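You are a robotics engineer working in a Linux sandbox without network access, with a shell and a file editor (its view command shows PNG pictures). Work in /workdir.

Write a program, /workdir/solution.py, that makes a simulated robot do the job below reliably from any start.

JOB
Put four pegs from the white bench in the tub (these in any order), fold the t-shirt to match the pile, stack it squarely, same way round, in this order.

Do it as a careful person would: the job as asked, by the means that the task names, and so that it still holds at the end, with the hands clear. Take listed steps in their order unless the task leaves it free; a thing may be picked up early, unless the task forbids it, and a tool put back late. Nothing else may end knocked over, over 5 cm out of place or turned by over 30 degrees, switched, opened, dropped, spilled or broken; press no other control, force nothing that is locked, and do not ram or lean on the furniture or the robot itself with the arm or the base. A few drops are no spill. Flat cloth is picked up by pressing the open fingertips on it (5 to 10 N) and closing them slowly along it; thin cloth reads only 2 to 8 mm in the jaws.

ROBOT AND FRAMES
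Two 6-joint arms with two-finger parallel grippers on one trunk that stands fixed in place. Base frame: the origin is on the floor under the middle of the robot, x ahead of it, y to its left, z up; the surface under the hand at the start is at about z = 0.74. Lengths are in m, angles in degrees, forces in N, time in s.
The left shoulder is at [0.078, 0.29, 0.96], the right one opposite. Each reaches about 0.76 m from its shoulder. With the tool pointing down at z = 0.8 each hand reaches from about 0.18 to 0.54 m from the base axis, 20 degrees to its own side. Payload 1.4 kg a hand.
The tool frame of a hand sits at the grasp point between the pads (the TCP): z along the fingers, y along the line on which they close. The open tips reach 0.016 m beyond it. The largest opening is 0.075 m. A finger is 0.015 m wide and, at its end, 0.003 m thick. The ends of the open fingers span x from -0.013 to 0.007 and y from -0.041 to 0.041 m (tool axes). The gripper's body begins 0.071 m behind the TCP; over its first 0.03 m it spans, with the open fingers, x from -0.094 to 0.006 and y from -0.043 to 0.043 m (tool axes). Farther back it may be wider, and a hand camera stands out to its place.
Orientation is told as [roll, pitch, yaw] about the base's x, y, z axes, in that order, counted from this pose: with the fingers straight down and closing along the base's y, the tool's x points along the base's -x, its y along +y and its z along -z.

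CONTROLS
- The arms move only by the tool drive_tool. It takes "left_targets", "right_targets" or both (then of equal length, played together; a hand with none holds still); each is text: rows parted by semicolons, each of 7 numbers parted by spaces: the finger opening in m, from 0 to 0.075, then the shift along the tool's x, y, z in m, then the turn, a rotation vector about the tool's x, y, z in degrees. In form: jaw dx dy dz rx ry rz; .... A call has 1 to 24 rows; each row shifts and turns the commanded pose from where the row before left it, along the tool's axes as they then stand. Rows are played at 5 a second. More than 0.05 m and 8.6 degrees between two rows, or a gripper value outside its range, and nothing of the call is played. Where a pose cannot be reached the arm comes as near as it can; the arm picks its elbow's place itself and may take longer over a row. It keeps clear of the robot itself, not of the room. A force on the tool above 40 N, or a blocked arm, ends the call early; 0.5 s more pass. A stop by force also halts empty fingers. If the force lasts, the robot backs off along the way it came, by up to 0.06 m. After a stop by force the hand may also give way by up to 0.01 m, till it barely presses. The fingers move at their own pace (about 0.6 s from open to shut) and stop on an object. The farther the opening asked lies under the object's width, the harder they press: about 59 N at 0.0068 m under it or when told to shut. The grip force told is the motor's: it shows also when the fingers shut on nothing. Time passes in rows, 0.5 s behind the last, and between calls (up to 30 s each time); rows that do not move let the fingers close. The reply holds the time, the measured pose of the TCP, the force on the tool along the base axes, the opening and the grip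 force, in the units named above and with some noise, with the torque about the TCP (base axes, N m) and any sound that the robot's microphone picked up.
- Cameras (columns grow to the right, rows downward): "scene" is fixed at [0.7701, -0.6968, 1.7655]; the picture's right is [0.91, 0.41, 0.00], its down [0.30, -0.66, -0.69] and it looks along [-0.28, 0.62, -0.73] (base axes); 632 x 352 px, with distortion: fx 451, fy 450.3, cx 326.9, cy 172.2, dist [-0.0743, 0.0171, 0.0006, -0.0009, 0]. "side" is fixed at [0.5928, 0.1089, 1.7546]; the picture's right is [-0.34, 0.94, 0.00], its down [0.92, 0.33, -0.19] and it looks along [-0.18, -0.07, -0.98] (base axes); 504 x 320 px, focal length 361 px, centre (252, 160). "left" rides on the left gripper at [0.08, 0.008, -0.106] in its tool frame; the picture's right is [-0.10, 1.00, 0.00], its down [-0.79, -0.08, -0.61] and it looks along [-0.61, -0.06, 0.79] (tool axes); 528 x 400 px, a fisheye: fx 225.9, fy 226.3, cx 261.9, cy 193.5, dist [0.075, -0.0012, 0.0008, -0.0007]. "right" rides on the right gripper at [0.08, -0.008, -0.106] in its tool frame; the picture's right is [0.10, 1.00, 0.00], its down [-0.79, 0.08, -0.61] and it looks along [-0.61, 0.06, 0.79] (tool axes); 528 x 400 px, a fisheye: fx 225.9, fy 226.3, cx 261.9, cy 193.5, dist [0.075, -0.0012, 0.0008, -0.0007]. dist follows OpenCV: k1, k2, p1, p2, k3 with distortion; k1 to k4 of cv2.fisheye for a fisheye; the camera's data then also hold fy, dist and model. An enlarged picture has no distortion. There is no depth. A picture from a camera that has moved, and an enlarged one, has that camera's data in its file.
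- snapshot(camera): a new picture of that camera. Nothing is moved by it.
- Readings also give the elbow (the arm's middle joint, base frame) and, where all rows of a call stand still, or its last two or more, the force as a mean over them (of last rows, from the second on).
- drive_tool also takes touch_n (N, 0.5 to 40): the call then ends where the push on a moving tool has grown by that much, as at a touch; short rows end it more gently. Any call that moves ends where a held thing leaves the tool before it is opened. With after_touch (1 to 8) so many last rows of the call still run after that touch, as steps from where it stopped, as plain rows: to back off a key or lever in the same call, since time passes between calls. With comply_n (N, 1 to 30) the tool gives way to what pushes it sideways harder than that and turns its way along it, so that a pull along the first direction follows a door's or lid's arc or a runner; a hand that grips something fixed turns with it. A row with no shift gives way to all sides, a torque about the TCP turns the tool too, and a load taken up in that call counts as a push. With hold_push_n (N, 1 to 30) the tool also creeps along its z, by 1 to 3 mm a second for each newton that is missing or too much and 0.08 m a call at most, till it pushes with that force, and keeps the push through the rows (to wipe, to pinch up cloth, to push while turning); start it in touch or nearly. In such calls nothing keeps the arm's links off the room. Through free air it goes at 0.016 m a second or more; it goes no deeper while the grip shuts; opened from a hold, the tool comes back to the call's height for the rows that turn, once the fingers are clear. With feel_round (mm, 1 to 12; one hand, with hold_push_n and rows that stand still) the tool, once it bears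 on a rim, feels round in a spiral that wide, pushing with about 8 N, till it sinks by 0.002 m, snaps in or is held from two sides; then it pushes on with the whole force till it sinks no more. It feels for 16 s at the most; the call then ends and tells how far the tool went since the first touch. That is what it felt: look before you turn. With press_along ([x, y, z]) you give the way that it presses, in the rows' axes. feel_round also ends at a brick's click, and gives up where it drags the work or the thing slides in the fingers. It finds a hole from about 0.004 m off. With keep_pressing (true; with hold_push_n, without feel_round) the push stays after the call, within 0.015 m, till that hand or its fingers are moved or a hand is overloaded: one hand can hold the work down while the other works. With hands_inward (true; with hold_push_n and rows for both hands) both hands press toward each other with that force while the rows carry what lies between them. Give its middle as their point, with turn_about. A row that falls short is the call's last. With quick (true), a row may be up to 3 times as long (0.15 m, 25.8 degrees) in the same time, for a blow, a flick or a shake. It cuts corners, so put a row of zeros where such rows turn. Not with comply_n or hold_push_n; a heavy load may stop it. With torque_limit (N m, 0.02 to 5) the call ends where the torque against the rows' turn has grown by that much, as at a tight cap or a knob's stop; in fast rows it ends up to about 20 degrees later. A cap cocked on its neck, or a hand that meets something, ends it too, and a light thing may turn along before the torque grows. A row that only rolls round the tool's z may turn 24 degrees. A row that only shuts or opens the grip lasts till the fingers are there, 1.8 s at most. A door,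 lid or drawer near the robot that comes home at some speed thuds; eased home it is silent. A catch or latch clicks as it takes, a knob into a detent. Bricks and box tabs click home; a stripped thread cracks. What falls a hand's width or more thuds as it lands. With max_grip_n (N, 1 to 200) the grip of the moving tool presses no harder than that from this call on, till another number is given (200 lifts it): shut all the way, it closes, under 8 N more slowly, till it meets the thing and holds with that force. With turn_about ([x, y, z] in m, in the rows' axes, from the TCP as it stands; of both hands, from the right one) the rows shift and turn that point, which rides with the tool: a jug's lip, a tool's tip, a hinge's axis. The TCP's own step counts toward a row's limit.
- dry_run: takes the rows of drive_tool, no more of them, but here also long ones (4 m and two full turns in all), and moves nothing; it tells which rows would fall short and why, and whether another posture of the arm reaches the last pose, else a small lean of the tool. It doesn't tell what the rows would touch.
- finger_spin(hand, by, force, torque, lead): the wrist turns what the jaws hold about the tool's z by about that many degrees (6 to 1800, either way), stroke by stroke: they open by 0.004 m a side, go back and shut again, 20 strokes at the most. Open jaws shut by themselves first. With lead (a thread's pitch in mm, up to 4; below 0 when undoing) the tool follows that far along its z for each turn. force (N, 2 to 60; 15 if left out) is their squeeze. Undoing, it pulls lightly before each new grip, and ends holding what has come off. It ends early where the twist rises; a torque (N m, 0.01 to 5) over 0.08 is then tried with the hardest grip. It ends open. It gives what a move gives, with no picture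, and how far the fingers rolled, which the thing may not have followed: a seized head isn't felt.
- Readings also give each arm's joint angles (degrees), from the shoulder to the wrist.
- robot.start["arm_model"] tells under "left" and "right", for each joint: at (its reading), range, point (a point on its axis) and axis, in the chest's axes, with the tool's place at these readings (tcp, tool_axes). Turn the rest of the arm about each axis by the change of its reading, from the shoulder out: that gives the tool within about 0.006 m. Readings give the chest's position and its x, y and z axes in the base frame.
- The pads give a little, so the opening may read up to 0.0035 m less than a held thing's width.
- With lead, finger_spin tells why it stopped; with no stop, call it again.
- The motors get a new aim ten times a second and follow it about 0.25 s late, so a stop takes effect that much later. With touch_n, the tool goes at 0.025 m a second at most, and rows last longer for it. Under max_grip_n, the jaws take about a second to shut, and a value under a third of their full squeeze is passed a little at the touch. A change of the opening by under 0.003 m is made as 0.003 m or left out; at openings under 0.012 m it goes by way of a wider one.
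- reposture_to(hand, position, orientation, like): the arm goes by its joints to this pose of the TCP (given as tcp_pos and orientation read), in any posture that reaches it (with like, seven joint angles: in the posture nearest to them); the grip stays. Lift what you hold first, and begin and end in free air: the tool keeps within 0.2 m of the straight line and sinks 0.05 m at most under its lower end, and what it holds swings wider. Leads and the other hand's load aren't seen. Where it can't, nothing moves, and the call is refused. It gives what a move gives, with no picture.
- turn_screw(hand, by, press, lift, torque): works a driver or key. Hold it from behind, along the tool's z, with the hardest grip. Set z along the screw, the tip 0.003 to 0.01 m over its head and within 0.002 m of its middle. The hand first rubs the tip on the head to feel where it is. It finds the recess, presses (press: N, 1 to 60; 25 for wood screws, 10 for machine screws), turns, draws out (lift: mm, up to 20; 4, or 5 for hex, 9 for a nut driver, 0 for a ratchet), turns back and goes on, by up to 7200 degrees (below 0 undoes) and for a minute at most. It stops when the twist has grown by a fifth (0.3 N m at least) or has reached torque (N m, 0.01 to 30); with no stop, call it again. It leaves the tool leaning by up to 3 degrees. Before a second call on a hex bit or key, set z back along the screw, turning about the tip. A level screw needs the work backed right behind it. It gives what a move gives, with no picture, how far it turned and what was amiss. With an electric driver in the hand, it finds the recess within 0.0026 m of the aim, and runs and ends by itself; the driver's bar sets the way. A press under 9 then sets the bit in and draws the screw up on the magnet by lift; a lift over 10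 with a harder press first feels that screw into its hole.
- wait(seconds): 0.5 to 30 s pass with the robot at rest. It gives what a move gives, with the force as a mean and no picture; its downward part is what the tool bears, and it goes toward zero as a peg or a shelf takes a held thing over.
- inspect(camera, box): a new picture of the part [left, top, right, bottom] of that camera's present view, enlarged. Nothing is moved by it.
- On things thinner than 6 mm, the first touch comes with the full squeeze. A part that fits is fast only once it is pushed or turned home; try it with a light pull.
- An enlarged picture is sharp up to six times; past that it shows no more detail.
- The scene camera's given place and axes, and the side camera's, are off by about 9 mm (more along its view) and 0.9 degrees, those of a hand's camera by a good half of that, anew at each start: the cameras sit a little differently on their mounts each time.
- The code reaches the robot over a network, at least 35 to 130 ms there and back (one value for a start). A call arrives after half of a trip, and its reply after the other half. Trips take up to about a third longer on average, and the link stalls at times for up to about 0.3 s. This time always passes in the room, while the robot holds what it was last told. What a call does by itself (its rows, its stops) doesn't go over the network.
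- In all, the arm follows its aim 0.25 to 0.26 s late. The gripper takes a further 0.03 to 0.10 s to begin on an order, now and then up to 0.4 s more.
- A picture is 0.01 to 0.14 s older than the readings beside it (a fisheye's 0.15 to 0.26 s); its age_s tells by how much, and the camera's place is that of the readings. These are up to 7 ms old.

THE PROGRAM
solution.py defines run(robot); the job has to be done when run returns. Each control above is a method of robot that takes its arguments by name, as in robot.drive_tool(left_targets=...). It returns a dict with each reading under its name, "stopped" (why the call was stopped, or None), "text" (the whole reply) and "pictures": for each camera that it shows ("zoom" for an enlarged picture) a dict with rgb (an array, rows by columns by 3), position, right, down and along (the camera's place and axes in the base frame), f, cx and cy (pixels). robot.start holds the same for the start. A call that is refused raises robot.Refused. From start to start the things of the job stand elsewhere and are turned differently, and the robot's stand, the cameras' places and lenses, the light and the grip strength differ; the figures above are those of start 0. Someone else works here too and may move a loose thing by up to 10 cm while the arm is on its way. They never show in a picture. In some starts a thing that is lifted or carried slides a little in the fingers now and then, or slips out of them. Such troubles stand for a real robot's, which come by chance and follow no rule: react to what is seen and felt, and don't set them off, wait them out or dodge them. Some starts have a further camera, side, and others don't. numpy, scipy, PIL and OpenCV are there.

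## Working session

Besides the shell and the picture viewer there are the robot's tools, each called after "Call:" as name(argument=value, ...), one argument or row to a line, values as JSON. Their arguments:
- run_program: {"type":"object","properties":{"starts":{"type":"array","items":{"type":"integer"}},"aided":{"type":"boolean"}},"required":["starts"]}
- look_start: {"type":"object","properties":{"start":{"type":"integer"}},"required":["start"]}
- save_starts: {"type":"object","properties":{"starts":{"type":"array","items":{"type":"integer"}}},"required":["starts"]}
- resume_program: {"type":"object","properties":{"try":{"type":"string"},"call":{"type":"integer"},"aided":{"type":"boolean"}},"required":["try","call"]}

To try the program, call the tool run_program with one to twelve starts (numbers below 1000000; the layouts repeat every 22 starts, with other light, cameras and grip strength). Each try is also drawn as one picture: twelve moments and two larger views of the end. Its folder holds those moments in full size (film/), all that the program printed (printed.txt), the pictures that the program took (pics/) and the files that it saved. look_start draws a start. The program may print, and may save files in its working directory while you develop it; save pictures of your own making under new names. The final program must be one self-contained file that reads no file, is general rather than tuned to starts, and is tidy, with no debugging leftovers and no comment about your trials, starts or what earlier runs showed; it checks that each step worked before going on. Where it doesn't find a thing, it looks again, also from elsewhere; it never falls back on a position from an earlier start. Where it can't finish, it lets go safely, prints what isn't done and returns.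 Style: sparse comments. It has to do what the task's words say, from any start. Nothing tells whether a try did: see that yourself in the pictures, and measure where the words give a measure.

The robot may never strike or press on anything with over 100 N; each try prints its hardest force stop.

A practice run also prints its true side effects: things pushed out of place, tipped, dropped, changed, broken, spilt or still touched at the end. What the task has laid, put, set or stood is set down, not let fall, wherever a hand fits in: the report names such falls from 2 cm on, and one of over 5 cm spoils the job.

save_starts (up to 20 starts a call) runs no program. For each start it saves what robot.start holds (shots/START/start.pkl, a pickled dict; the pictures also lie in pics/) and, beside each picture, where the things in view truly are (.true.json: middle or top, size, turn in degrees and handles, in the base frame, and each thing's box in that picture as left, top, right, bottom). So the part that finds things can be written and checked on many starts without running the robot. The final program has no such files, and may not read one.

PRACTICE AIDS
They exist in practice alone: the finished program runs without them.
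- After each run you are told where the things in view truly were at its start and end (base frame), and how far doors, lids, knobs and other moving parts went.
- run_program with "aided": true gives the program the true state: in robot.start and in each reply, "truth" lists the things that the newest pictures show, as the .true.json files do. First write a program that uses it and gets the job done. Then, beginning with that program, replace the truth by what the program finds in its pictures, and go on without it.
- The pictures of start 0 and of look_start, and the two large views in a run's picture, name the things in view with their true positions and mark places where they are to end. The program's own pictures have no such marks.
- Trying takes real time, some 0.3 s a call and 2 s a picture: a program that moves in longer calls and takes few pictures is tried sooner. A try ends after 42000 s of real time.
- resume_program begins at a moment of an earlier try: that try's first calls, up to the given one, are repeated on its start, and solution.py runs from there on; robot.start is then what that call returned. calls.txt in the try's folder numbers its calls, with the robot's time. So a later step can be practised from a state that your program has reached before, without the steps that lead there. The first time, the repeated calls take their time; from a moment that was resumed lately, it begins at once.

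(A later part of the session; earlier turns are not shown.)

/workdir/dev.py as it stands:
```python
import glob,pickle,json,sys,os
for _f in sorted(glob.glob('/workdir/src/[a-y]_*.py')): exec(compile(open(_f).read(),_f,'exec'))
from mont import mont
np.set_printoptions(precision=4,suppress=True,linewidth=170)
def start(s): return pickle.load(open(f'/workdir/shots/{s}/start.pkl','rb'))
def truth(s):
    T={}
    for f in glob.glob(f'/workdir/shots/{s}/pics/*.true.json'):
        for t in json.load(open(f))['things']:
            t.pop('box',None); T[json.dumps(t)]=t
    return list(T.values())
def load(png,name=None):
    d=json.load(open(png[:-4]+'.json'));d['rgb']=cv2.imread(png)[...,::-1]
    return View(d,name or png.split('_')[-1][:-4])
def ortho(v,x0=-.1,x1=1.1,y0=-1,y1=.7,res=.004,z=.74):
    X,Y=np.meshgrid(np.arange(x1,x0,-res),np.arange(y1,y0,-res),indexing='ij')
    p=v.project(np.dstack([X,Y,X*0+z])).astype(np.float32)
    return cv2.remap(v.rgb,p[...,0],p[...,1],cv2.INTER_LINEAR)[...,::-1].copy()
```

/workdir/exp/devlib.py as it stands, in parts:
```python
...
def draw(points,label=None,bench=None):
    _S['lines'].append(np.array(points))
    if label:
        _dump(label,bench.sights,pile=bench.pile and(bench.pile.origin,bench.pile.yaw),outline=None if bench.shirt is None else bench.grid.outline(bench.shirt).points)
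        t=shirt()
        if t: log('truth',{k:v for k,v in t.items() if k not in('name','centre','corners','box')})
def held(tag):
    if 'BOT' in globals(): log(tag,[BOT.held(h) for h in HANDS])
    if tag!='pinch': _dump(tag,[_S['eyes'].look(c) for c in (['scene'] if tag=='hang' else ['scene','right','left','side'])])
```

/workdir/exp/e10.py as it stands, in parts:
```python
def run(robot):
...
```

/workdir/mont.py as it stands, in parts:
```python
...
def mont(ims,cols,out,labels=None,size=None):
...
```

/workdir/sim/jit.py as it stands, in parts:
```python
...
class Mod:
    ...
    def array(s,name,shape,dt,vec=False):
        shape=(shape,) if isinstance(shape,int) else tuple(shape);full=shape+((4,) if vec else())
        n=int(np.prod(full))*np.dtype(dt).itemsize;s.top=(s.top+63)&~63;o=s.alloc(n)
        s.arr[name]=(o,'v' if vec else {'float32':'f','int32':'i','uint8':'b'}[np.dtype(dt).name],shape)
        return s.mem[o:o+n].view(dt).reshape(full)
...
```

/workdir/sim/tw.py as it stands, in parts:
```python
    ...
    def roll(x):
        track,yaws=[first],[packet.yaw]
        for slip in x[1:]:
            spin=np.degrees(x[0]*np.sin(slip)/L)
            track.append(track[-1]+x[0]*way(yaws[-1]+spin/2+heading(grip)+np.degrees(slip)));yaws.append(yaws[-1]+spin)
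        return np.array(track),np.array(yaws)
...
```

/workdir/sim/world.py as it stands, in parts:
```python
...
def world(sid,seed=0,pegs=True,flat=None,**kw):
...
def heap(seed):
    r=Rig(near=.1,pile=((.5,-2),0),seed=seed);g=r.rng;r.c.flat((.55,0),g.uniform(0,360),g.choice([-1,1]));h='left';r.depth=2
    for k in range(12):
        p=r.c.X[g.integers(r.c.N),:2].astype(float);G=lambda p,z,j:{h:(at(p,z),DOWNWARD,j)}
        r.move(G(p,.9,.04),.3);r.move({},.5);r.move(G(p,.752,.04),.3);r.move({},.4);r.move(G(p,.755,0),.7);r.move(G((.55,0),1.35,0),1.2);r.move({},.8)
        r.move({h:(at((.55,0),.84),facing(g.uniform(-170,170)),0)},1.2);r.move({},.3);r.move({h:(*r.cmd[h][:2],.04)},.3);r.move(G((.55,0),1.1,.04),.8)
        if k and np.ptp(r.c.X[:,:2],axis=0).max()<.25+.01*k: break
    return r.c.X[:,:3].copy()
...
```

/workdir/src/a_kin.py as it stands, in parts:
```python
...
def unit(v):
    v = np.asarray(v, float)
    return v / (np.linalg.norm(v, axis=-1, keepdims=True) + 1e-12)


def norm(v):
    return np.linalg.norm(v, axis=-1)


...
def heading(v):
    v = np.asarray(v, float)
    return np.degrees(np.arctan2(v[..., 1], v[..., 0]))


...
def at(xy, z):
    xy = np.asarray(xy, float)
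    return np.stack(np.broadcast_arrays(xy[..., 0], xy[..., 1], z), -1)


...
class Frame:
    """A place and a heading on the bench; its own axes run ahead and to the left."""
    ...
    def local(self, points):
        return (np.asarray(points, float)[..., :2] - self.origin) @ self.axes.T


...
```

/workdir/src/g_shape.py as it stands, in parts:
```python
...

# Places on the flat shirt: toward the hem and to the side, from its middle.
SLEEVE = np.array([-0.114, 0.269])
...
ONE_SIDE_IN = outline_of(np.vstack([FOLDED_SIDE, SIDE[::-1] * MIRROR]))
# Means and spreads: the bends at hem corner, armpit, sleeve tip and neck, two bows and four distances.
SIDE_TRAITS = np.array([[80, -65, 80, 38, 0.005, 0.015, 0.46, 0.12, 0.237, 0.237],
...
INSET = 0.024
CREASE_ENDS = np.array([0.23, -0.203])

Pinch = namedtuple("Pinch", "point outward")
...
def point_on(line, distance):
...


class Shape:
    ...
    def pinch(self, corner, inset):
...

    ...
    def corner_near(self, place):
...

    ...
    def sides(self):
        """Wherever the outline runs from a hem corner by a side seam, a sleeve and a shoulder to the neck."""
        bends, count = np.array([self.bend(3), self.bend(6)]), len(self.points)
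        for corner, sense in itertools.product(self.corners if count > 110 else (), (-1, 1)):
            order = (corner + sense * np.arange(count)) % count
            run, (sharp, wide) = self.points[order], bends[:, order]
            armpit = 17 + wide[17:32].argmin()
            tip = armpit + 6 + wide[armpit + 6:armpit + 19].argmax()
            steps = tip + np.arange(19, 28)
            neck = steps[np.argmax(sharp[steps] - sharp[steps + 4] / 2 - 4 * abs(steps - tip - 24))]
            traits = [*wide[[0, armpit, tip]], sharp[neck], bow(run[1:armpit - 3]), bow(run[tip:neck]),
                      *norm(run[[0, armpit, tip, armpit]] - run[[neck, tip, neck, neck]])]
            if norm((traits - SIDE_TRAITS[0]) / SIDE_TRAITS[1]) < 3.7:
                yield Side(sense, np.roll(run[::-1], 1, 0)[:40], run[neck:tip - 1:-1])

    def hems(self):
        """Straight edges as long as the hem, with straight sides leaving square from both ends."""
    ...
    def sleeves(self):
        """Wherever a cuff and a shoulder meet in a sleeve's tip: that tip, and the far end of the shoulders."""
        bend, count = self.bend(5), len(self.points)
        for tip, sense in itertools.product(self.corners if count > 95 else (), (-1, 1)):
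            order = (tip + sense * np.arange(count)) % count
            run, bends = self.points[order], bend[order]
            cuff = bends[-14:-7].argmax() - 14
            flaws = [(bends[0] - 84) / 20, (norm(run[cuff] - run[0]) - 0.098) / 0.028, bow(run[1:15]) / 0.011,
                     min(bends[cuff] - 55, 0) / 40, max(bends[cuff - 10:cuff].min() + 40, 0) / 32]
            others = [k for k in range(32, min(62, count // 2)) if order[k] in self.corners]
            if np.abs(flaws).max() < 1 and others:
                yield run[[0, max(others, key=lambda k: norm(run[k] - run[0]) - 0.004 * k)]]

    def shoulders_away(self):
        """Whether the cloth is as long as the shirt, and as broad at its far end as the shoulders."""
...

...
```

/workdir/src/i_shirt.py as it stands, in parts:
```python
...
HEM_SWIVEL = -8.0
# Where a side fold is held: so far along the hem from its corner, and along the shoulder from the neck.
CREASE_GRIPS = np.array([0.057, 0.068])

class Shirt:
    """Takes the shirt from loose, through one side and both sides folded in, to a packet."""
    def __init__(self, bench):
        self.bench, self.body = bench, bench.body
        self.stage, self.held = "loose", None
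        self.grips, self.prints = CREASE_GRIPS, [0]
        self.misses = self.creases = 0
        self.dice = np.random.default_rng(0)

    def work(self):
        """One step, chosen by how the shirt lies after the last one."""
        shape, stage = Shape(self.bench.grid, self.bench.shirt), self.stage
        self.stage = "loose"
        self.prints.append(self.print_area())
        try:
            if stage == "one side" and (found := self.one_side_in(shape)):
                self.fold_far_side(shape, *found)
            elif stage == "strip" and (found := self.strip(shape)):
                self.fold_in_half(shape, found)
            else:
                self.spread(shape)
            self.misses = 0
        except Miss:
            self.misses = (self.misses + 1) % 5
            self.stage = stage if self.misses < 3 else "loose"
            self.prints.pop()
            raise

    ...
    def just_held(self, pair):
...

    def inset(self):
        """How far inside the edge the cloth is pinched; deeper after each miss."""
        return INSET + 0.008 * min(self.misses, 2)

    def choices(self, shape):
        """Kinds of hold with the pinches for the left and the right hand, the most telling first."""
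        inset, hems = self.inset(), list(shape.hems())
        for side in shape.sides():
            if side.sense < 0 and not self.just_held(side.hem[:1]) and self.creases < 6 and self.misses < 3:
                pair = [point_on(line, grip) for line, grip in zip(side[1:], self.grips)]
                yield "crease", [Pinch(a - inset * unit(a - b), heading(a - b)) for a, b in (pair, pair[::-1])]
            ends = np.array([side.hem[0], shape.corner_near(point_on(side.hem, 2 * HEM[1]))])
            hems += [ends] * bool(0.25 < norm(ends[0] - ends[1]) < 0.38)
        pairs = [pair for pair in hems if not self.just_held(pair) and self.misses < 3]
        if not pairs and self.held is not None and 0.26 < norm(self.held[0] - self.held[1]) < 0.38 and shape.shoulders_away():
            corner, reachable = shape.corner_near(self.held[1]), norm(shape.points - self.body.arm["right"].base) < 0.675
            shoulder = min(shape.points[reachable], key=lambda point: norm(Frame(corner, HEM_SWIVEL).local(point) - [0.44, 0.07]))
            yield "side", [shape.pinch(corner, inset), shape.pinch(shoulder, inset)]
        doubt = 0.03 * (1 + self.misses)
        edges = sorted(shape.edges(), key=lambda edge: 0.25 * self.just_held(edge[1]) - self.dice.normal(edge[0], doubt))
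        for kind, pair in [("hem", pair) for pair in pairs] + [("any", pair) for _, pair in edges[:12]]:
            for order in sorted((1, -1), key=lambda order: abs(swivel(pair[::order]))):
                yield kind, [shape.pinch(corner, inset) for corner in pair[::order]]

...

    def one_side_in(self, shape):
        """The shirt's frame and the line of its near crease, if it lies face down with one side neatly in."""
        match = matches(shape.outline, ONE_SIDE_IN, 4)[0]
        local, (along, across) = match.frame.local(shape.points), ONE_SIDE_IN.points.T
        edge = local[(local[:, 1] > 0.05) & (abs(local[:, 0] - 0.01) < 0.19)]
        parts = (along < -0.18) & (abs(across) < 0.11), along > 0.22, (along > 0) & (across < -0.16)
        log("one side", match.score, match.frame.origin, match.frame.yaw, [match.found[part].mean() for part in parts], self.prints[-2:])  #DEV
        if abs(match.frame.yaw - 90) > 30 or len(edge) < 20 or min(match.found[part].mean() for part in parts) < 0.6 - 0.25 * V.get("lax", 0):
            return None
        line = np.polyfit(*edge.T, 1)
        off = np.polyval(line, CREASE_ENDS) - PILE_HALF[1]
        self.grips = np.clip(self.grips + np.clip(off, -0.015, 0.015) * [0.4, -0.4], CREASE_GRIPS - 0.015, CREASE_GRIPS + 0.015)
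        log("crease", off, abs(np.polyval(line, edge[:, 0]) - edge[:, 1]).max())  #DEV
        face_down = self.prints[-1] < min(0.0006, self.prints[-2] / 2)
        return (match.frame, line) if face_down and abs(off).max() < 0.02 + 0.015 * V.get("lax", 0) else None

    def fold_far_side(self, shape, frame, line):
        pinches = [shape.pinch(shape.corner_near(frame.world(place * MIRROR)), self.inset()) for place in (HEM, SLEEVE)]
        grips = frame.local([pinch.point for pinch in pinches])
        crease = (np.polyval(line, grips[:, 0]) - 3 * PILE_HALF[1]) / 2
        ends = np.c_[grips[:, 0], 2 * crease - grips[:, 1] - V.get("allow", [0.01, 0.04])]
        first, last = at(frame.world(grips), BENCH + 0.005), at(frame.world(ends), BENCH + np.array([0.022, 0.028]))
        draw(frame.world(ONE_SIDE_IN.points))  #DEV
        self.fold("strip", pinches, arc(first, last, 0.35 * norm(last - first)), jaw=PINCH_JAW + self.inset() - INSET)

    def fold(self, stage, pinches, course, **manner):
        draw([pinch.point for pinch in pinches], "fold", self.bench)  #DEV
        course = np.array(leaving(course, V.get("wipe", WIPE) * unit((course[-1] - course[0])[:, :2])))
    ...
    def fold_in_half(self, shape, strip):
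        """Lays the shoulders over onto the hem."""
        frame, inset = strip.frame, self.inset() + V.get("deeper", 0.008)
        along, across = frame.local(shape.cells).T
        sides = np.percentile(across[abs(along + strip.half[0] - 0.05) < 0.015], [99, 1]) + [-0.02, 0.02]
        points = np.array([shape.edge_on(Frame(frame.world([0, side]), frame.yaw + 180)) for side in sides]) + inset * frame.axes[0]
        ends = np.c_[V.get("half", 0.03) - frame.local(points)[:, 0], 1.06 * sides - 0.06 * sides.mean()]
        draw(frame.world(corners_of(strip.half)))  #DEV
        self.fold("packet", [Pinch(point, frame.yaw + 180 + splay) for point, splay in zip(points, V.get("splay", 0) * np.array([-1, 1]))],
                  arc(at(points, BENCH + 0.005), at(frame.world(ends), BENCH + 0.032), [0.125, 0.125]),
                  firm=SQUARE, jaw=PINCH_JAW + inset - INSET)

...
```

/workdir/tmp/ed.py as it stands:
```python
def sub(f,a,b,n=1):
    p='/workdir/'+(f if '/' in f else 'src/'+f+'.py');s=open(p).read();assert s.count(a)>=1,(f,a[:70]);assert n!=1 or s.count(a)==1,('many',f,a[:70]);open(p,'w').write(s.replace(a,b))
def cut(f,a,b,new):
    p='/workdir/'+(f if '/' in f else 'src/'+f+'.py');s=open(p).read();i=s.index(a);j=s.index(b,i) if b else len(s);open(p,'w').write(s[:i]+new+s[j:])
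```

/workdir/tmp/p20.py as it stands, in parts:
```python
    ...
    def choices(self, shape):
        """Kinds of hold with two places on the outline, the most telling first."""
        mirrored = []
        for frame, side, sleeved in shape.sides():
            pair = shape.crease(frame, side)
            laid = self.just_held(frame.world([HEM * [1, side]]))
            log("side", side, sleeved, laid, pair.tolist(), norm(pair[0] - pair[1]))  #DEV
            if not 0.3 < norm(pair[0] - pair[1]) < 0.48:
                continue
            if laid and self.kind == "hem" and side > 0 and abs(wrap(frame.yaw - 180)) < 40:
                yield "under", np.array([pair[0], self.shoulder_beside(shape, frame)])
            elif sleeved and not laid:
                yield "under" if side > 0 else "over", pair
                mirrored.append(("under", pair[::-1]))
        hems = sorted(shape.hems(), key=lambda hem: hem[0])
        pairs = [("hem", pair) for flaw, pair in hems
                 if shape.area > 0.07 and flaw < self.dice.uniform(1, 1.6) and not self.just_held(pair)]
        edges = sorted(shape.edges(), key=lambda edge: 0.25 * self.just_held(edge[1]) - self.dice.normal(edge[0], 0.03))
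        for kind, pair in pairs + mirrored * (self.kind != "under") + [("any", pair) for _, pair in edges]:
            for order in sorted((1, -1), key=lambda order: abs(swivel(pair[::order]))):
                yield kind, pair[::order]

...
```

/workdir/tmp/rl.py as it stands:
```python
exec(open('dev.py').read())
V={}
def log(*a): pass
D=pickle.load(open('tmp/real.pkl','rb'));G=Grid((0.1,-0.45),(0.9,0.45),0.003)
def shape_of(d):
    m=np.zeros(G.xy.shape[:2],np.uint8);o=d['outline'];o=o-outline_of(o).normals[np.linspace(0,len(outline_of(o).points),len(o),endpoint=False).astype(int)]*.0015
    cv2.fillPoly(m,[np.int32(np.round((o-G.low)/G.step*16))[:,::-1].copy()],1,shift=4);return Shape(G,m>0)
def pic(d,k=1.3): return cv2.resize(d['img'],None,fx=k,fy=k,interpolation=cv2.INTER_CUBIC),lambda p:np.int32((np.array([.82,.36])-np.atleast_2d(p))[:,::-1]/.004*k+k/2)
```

View /workdir/v/a.png

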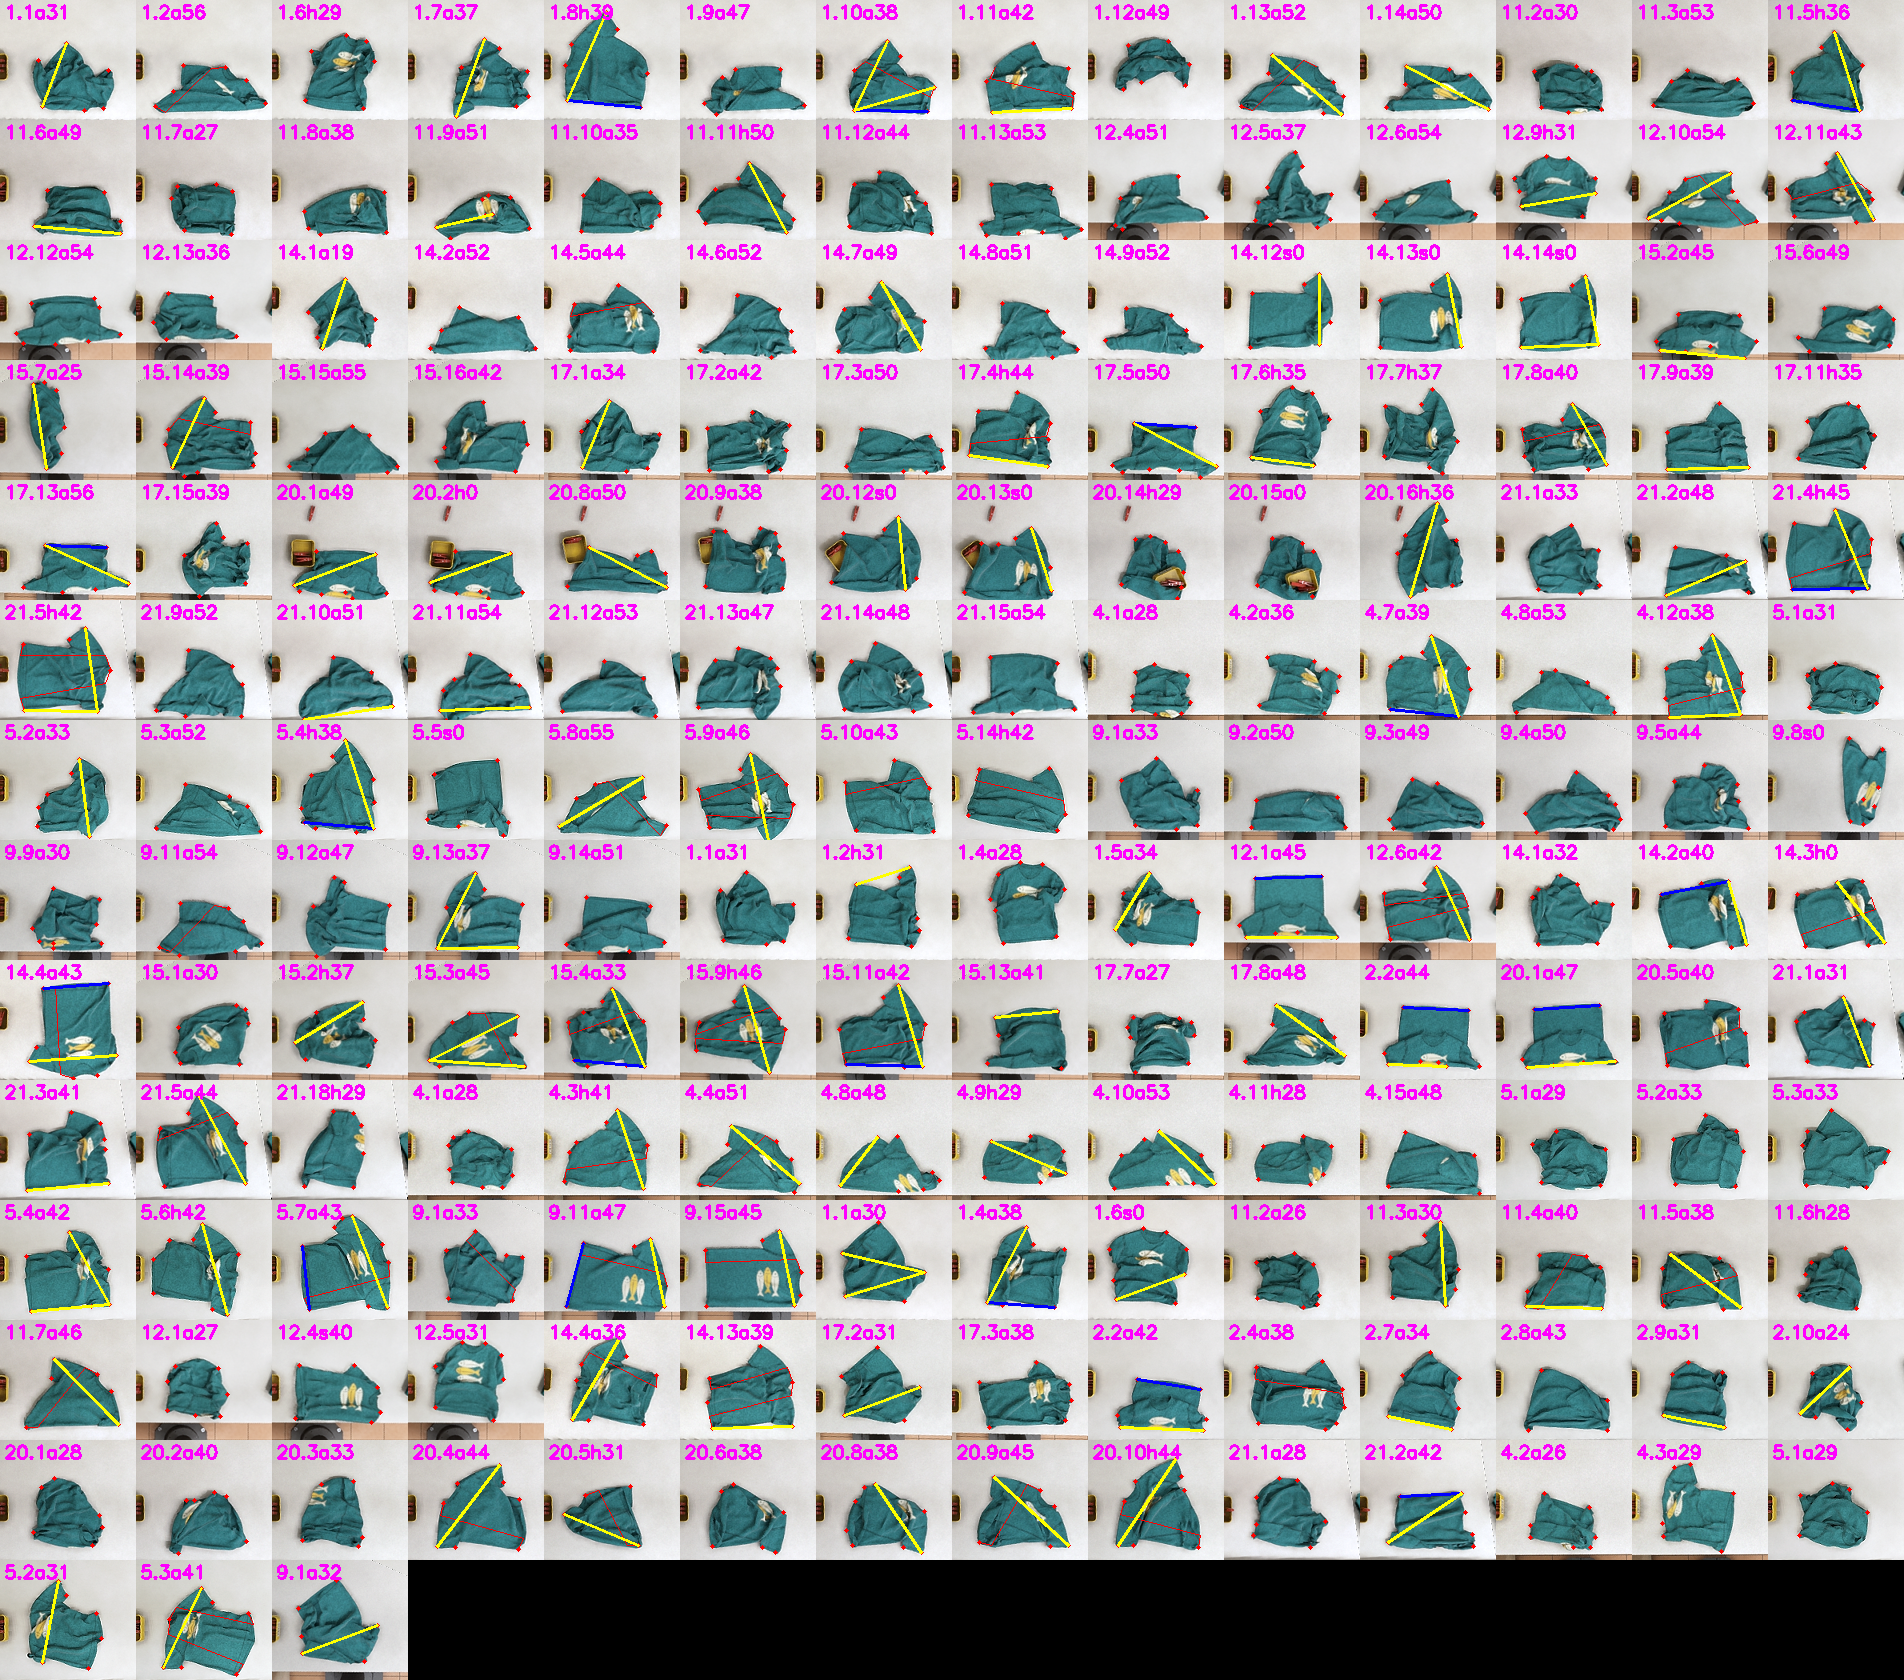

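```bash
cd /workdir; export OPENBLAS_NUM_THREADS=1; cd tmp; python3 - <<'E'
from ed import *
cut('g_shape','# Places on the flat shirt','# Means and spreads','')
sub('g_shape','CREASE_ENDS = np.array([0.23, -0.203])\n','')
sub('g_shape','''that tip, and the far end of the shoulders."""''','''how flawed it is, that tip and the shoulders' far end."""''')
sub('g_shape','yield run[[0, max(others','yield norm(flaws), run[[0, max(others')
sub('g_shape','np.roll(run[::-1], 1, 0)[:40]','np.roll(run[::-1], 1, 0)[:15]')
sub('i_shirt','CREASE_GRIPS = np.array([0.057, 0.068])','''CREASE_GRIPS = np.array([0.047, 0.074])
# With one side folded in: how far the other hem corner, neck point and sleeve tip lie from the crease, and the leeway.
FROM_CREASE = np.array([[0.268, 0.158, 0.36], [0.026, 0.023, 0.032]])
FOLDED_WIDTH = 0.208''')
cut('i_shirt','    def inset(self):','        doubt = ','''    def inset(self):
        """How far inside the edge the cloth is pinched; deeper after each miss, and on a heap."""
        return INSET + 0.008 * min(self.misses + self.heaped, 2)

    def choices(self, shape):
        """Kinds of hold with the pinches for the left and the right hand, the most telling first."""
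        inset, patient = self.inset(), self.misses < 3
        for side in shape.sides():
            if side.sense < 0 and not self.just_held(side.hem[:1]) and self.creases < 8 and patient:
                pair = [point_on(line, grip) for line, grip in zip(side[1:], self.grips)]
                yield "crease", [Pinch(a - inset * unit(a - b), heading(a - b)) for a, b in (pair, pair[::-1])]
        pairs = [("hem", pair) for pair in shape.hems() if not self.just_held(pair) and patient]
        if not pairs and self.held is not None and 0.26 < norm(self.held[0] - self.held[1]) < 0.38 and shape.shoulders_away():
            corner = shape.corner_near(self.held[1])
            for inward, reach in ((0, 0.675), (0.02, 0.665), (0.04, 0.655), (0.06, 0.635)):
                hem = min(shape.points, key=lambda point: norm(point - corner - [0, inward]))
                shoulder = min(shape.points[norm(shape.points - self.body.arm["right"].base) < reach],
                               key=lambda point: norm(Frame(corner, HEM_SWIVEL).local(point) - [0.44, 0.07]))
                yield "side", [shape.pinch(hem, inset), shape.pinch(shoulder, inset)]
        pairs += [("sleeves", pair) for _, pair in sorted(shape.sleeves(), key=lambda sleeve: sleeve[0])
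                  if not self.just_held(pair) and patient and not self.heaped]
''')
sub('i_shirt','for kind, pair in [("hem", pair) for pair in pairs] + ','for kind, pair in pairs + ')
sub('i_shirt','''        self.stage = "loose"
        self.prints''','''        self.stage, self.heaped = "loose", bool(shape.area < 0.045)
        self.prints''')
sub('i_shirt','self.stage, self.held = "loose", None','self.stage, self.heaped, self.held = "loose", True, None')
cut('i_shirt','    def one_side_in(','        first, last = at(frame','''    def one_side_in(self, shape):
        """A frame along the crease, and the open side, if the shirt lies face down with the other side neatly in."""
        side = next((side for side in shape.sides() if side.sense < 0), None)
        if not side:
            return None
        marks = np.array([side.hem[0], side.shoulder[0], side.shoulder[-1]])
        frame = Frame(marks[0], heading(marks[0] - marks[1]) + 13)
        edge = frame.local(shape.points)
        edge = edge[(edge[:, 1] > 0.18) & (abs(edge[:, 0] + 0.215) < 0.17)]
        if len(edge) < 20 or abs(frame.yaw - 90) > 30:
            return None
        slope, offset = np.polyfit(*edge.T, 1)
        frame = Frame(frame.world([0, offset]), frame.yaw + heading([1, slope]))
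        (along, across), marks = frame.local(shape.cells).T, frame.local(marks)
        off, band = -marks[:, 1] - FROM_CREASE[0], along[abs(across + 0.045) < 0.02]
        self.grips = np.clip(self.grips + np.clip(off[:2], -0.015, 0.015) * [0.3, -0.4], CREASE_GRIPS - 0.01, CREASE_GRIPS + 0.01)
        square = abs([band.max(), band.min()] - marks[:2, 0]).max() < 0.035 and np.ptp(band) > 0.435
        face_down = self.prints[-1] < min(0.0006, self.prints[-2] / 2)
        log("one side", off, [band.max(), band.min()] - marks[:2, 0], np.ptp(band), self.prints[-2:])  #DEV
        return (frame, side) if face_down and square and (abs(off) < FROM_CREASE[1]).all() else None

    def fold_far_side(self, shape, frame, side):
        pinches = [shape.pinch(shape.corner_near(place), self.inset()) for place in (side.hem[0], side.shoulder[-1])]
        grips = frame.local([pinch.point for pinch in pinches])
        crease = np.maximum(-FOLDED_WIDTH, frame.local([side.hem[0], side.shoulder[0]])[:, 1] + [0.052, -0.06])
        ends = np.c_[grips[:, 0], 2 * crease - grips[:, 1] - V.get("allow", [0.01, 0.04])]
''')
sub('i_shirt','        draw(frame.world(ONE_SIDE_IN.points))  #DEV\n','        draw(frame.world([[0, 0], [-.46, 0], [-.46, crease[1]], [0, crease[0]]]))  #DEV\n')
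sub('i_shirt','V.get("half", 0.03)','V.get("half", 0.005)')
sub('i_shirt','V.get("splay", 0)','V.get("splay", 25)')
E
cd ..; grep -n "HEM\b\|MIRROR\|SLEEVE\b" src/*.py; cat > tmp/v11.py <<'E'
exec(open('tmp/rl.py').read())
ims=[];L=[]
class B: body=None
S=Shirt(B);np.set_printoptions(precision=3)
def log(*a): print(d['name'],*a[1:4])
for d in D:
    if d['kind']!='crease': continue
    s=shape_of(d);im,px=pic(d,1.2);S.prints=[.01,0];r=S.one_side_in(s)
    ims.append(im);L.append(d['name'][3:]+(' OK' if r else ''))
mont(ims,9,'v/a.png',L)
E
python3 - < tmp/v11.py; grep -hE "strip|packet" runs/020_start*/log.txt | cut -c1-100
```

```text
20_1.8 [-0.     0.001  0.003] [-0.007  0.006] 0.462000029702251
20_12.7 [-0.021 -0.012 -0.013] [0.001 0.007] 0.4652176534293473
20_12.8 [-0.005  0.     0.008] [0.009 0.   ] 0.4740322551209552
20_12.9 [-0.012 -0.013 -0.009] [-0.     0.011] 0.4561497168510439
20_14.7 [-0.111 -0.029 -0.036] [-0.013 -0.008] 0.46797734661667617
20_14.8 [-0.028 -0.025 -0.007] [0.003 0.005] 0.4706188369455588
20_14.9 [-0.018 -0.016 -0.003] [0.004 0.006] 0.46816581905204097
20_14.10 [-0.019 -0.007  0.006] [-0.007 -0.   ] 0.4710990899931257
20_14.11 [-0.015 -0.02  -0.005] [0.002 0.013] 0.46157402800527464
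20_14.12 [-0.012 -0.017  0.002] [-0.     0.002] 0.47109626375657937
20_15.6 [ 0.057 -0.025 -0.005] [0.089 0.017] 0.4384911438760348
20_15.7 [-0.03  -0.023 -0.01 ] [0.013 0.005] 0.4322858411076182
20_15.8 [-0.059  0.009  0.009] [-0.024 -0.007] 0.4469748368258158
20_15.9 [-0.006 -0.001  0.005] [-0.001  0.001] 0.4714175520903104
20_17.5 [-0.027 -0.042 -0.024] [-0.009 -0.011] 0.46249864120830875
20_17.6 [-0.024 -0.029 -0.031] [0.025 0.009] 0.45348648887720633
20_17.7 [-0.004 -0.018 -0.019] [ 0.006 -0.004] 0.45916461928470115
20_17.8 [-0.011  0.001 -0.014] [ 0.019 -0.005] 0.4583408002072778
20_17.9 [-0.001 -0.006 -0.02 ] [ 0.009 -0.004] 0.4590720168688664
20_17.10 [ 0.003 -0.    -0.018] [ 0.021 -0.001] 0.4569906325042248
20_21.5 [-0.052 -0.015 -0.018] [0.031 0.013] 0.40942233764416436
20_21.6 [-0.068 -0.007 -0.009] [-0.029 -0.012] 0.4412883187857293
20_21.7 [-0.022  0.    -0.005] [-0.006  0.011] 0.46315088823006706
20_21.8 [-0.01  -0.004  0.001] [ 0.007 -0.007] 0.47481743421549005
20_21.9 [-0.005 -0.003 -0.004] [0.003 0.003] 0.4680103158340711
20_4.6 [-0.023 -0.008 -0.02 ] [0.029 0.002] 0.4620846258545588
20_4.7 [-0.007 -0.02  -0.014] [0.043 0.001] 0.4740239804767887
20_4.8 [ 0.048 -0.004  0.012] [0.026 0.014] 0.46836505289254204
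20_4.9 [-0.024 -0.014 -0.012] [-0.011 -0.005] 0.471574574250684
20_4.10 [-0.03   0.    -0.006] [-0.011  0.001] 0.46205630554868504
20_4.11 [ 0.001 -0.014 -0.012] [ 0.013 -0.002] 0.47469625465165316
20_5.6 [-0.001  0.008  0.011] [ 0.002 -0.003] 0.4743050045400378
20_9.5 [-0.035  0.003 -0.01 ] [-0.012 -0.002] 0.46494685601729896
20_9.6 [-0.016 -0.001 -0.008] [ 0.006 -0.007] 0.47108212164975527
20_9.7 [-0.008 -0.018 -0.014] [-0.004  0.006] 0.45004639646374484
[198 314s 4075] strip [ 0.422 -0.038] 90.0 [0.229 0.1  ] 0.0134 0.9843
[206 338s 5009] packet [0.418 0.118] 91.0 [0.128 0.104] 0.0116 0.9637
[235 386s 5749] END 11 packet True 
[208 345s 5287] strip [0.437 0.023] 91.0 [0.229 0.106] 0.0139 0.9747
[216 370s 6232] packet [0.432 0.18 ] 94.0 [0.124 0.112] 0.008 0.9566
[245 414s 6884] END 12 packet True 
[199 328s 5190] strip [ 0.41  -0.041] 91.0 [0.233 0.102] 0.0072 0.9756
[206 342s 5761] packet [0.4   0.118] 95.0 [0.125 0.105] 0.011 0.9565
[213 357s 6242] packet [ 0.585 -0.027] 86.0 [0.109 0.126] 0.0094 0.9619
[223 371s 6489] packet [ 0.585 -0.025] 87.0 [0.108 0.126] 0.0125 0.9575
[233 384s 6783] END 14 packet False 
[201 328s 4944] strip [ 0.413 -0.045] 91.0 [0.221 0.101] 0.0109 0.9731
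[209 348s 5559] packet [0.409 0.116] 92.0 [0.127 0.105] 0.0095 0.9459
[238 396s 6375] END 13 packet True 
[210 337s 5183] strip [0.412 0.02 ] 91.0 [0.234 0.103] 0.0125 0.9742
[218 354s 5690] packet [0.414 0.165] 87.0 [0.112 0.105] 0.0077 0.9503
[225 372s 6386] packet [ 0.414 -0.036] 118.0 [0.106 0.119] 0.0096 0.9271
[248 398s 6867] END 13 packet True 
[191 308s 4050] strip [ 0.395 -0.069] 93.0 [0.232 0.099] 0.0075 0.9701
[199 325s 4415] packet [0.381 0.08 ] 94.0 [0.122 0.103] 0.0122 0.9579
[228 370s 5224] END 9 packet True 
[180 280s 3606] strip [ 0.407 -0.038] 90.0 [0.226 0.1  ] 0.0115 0.9791
[188 297s 3965] packet [0.407 0.118] 88.0 [0.12  0.105] 0.0212 0.9414
[195 316s 4638] packet [ 0.452 -0.153] 112.0 [0.114 0.121] 0.0144 0.9089
[224 360s 5179] END 11 packet True 
```

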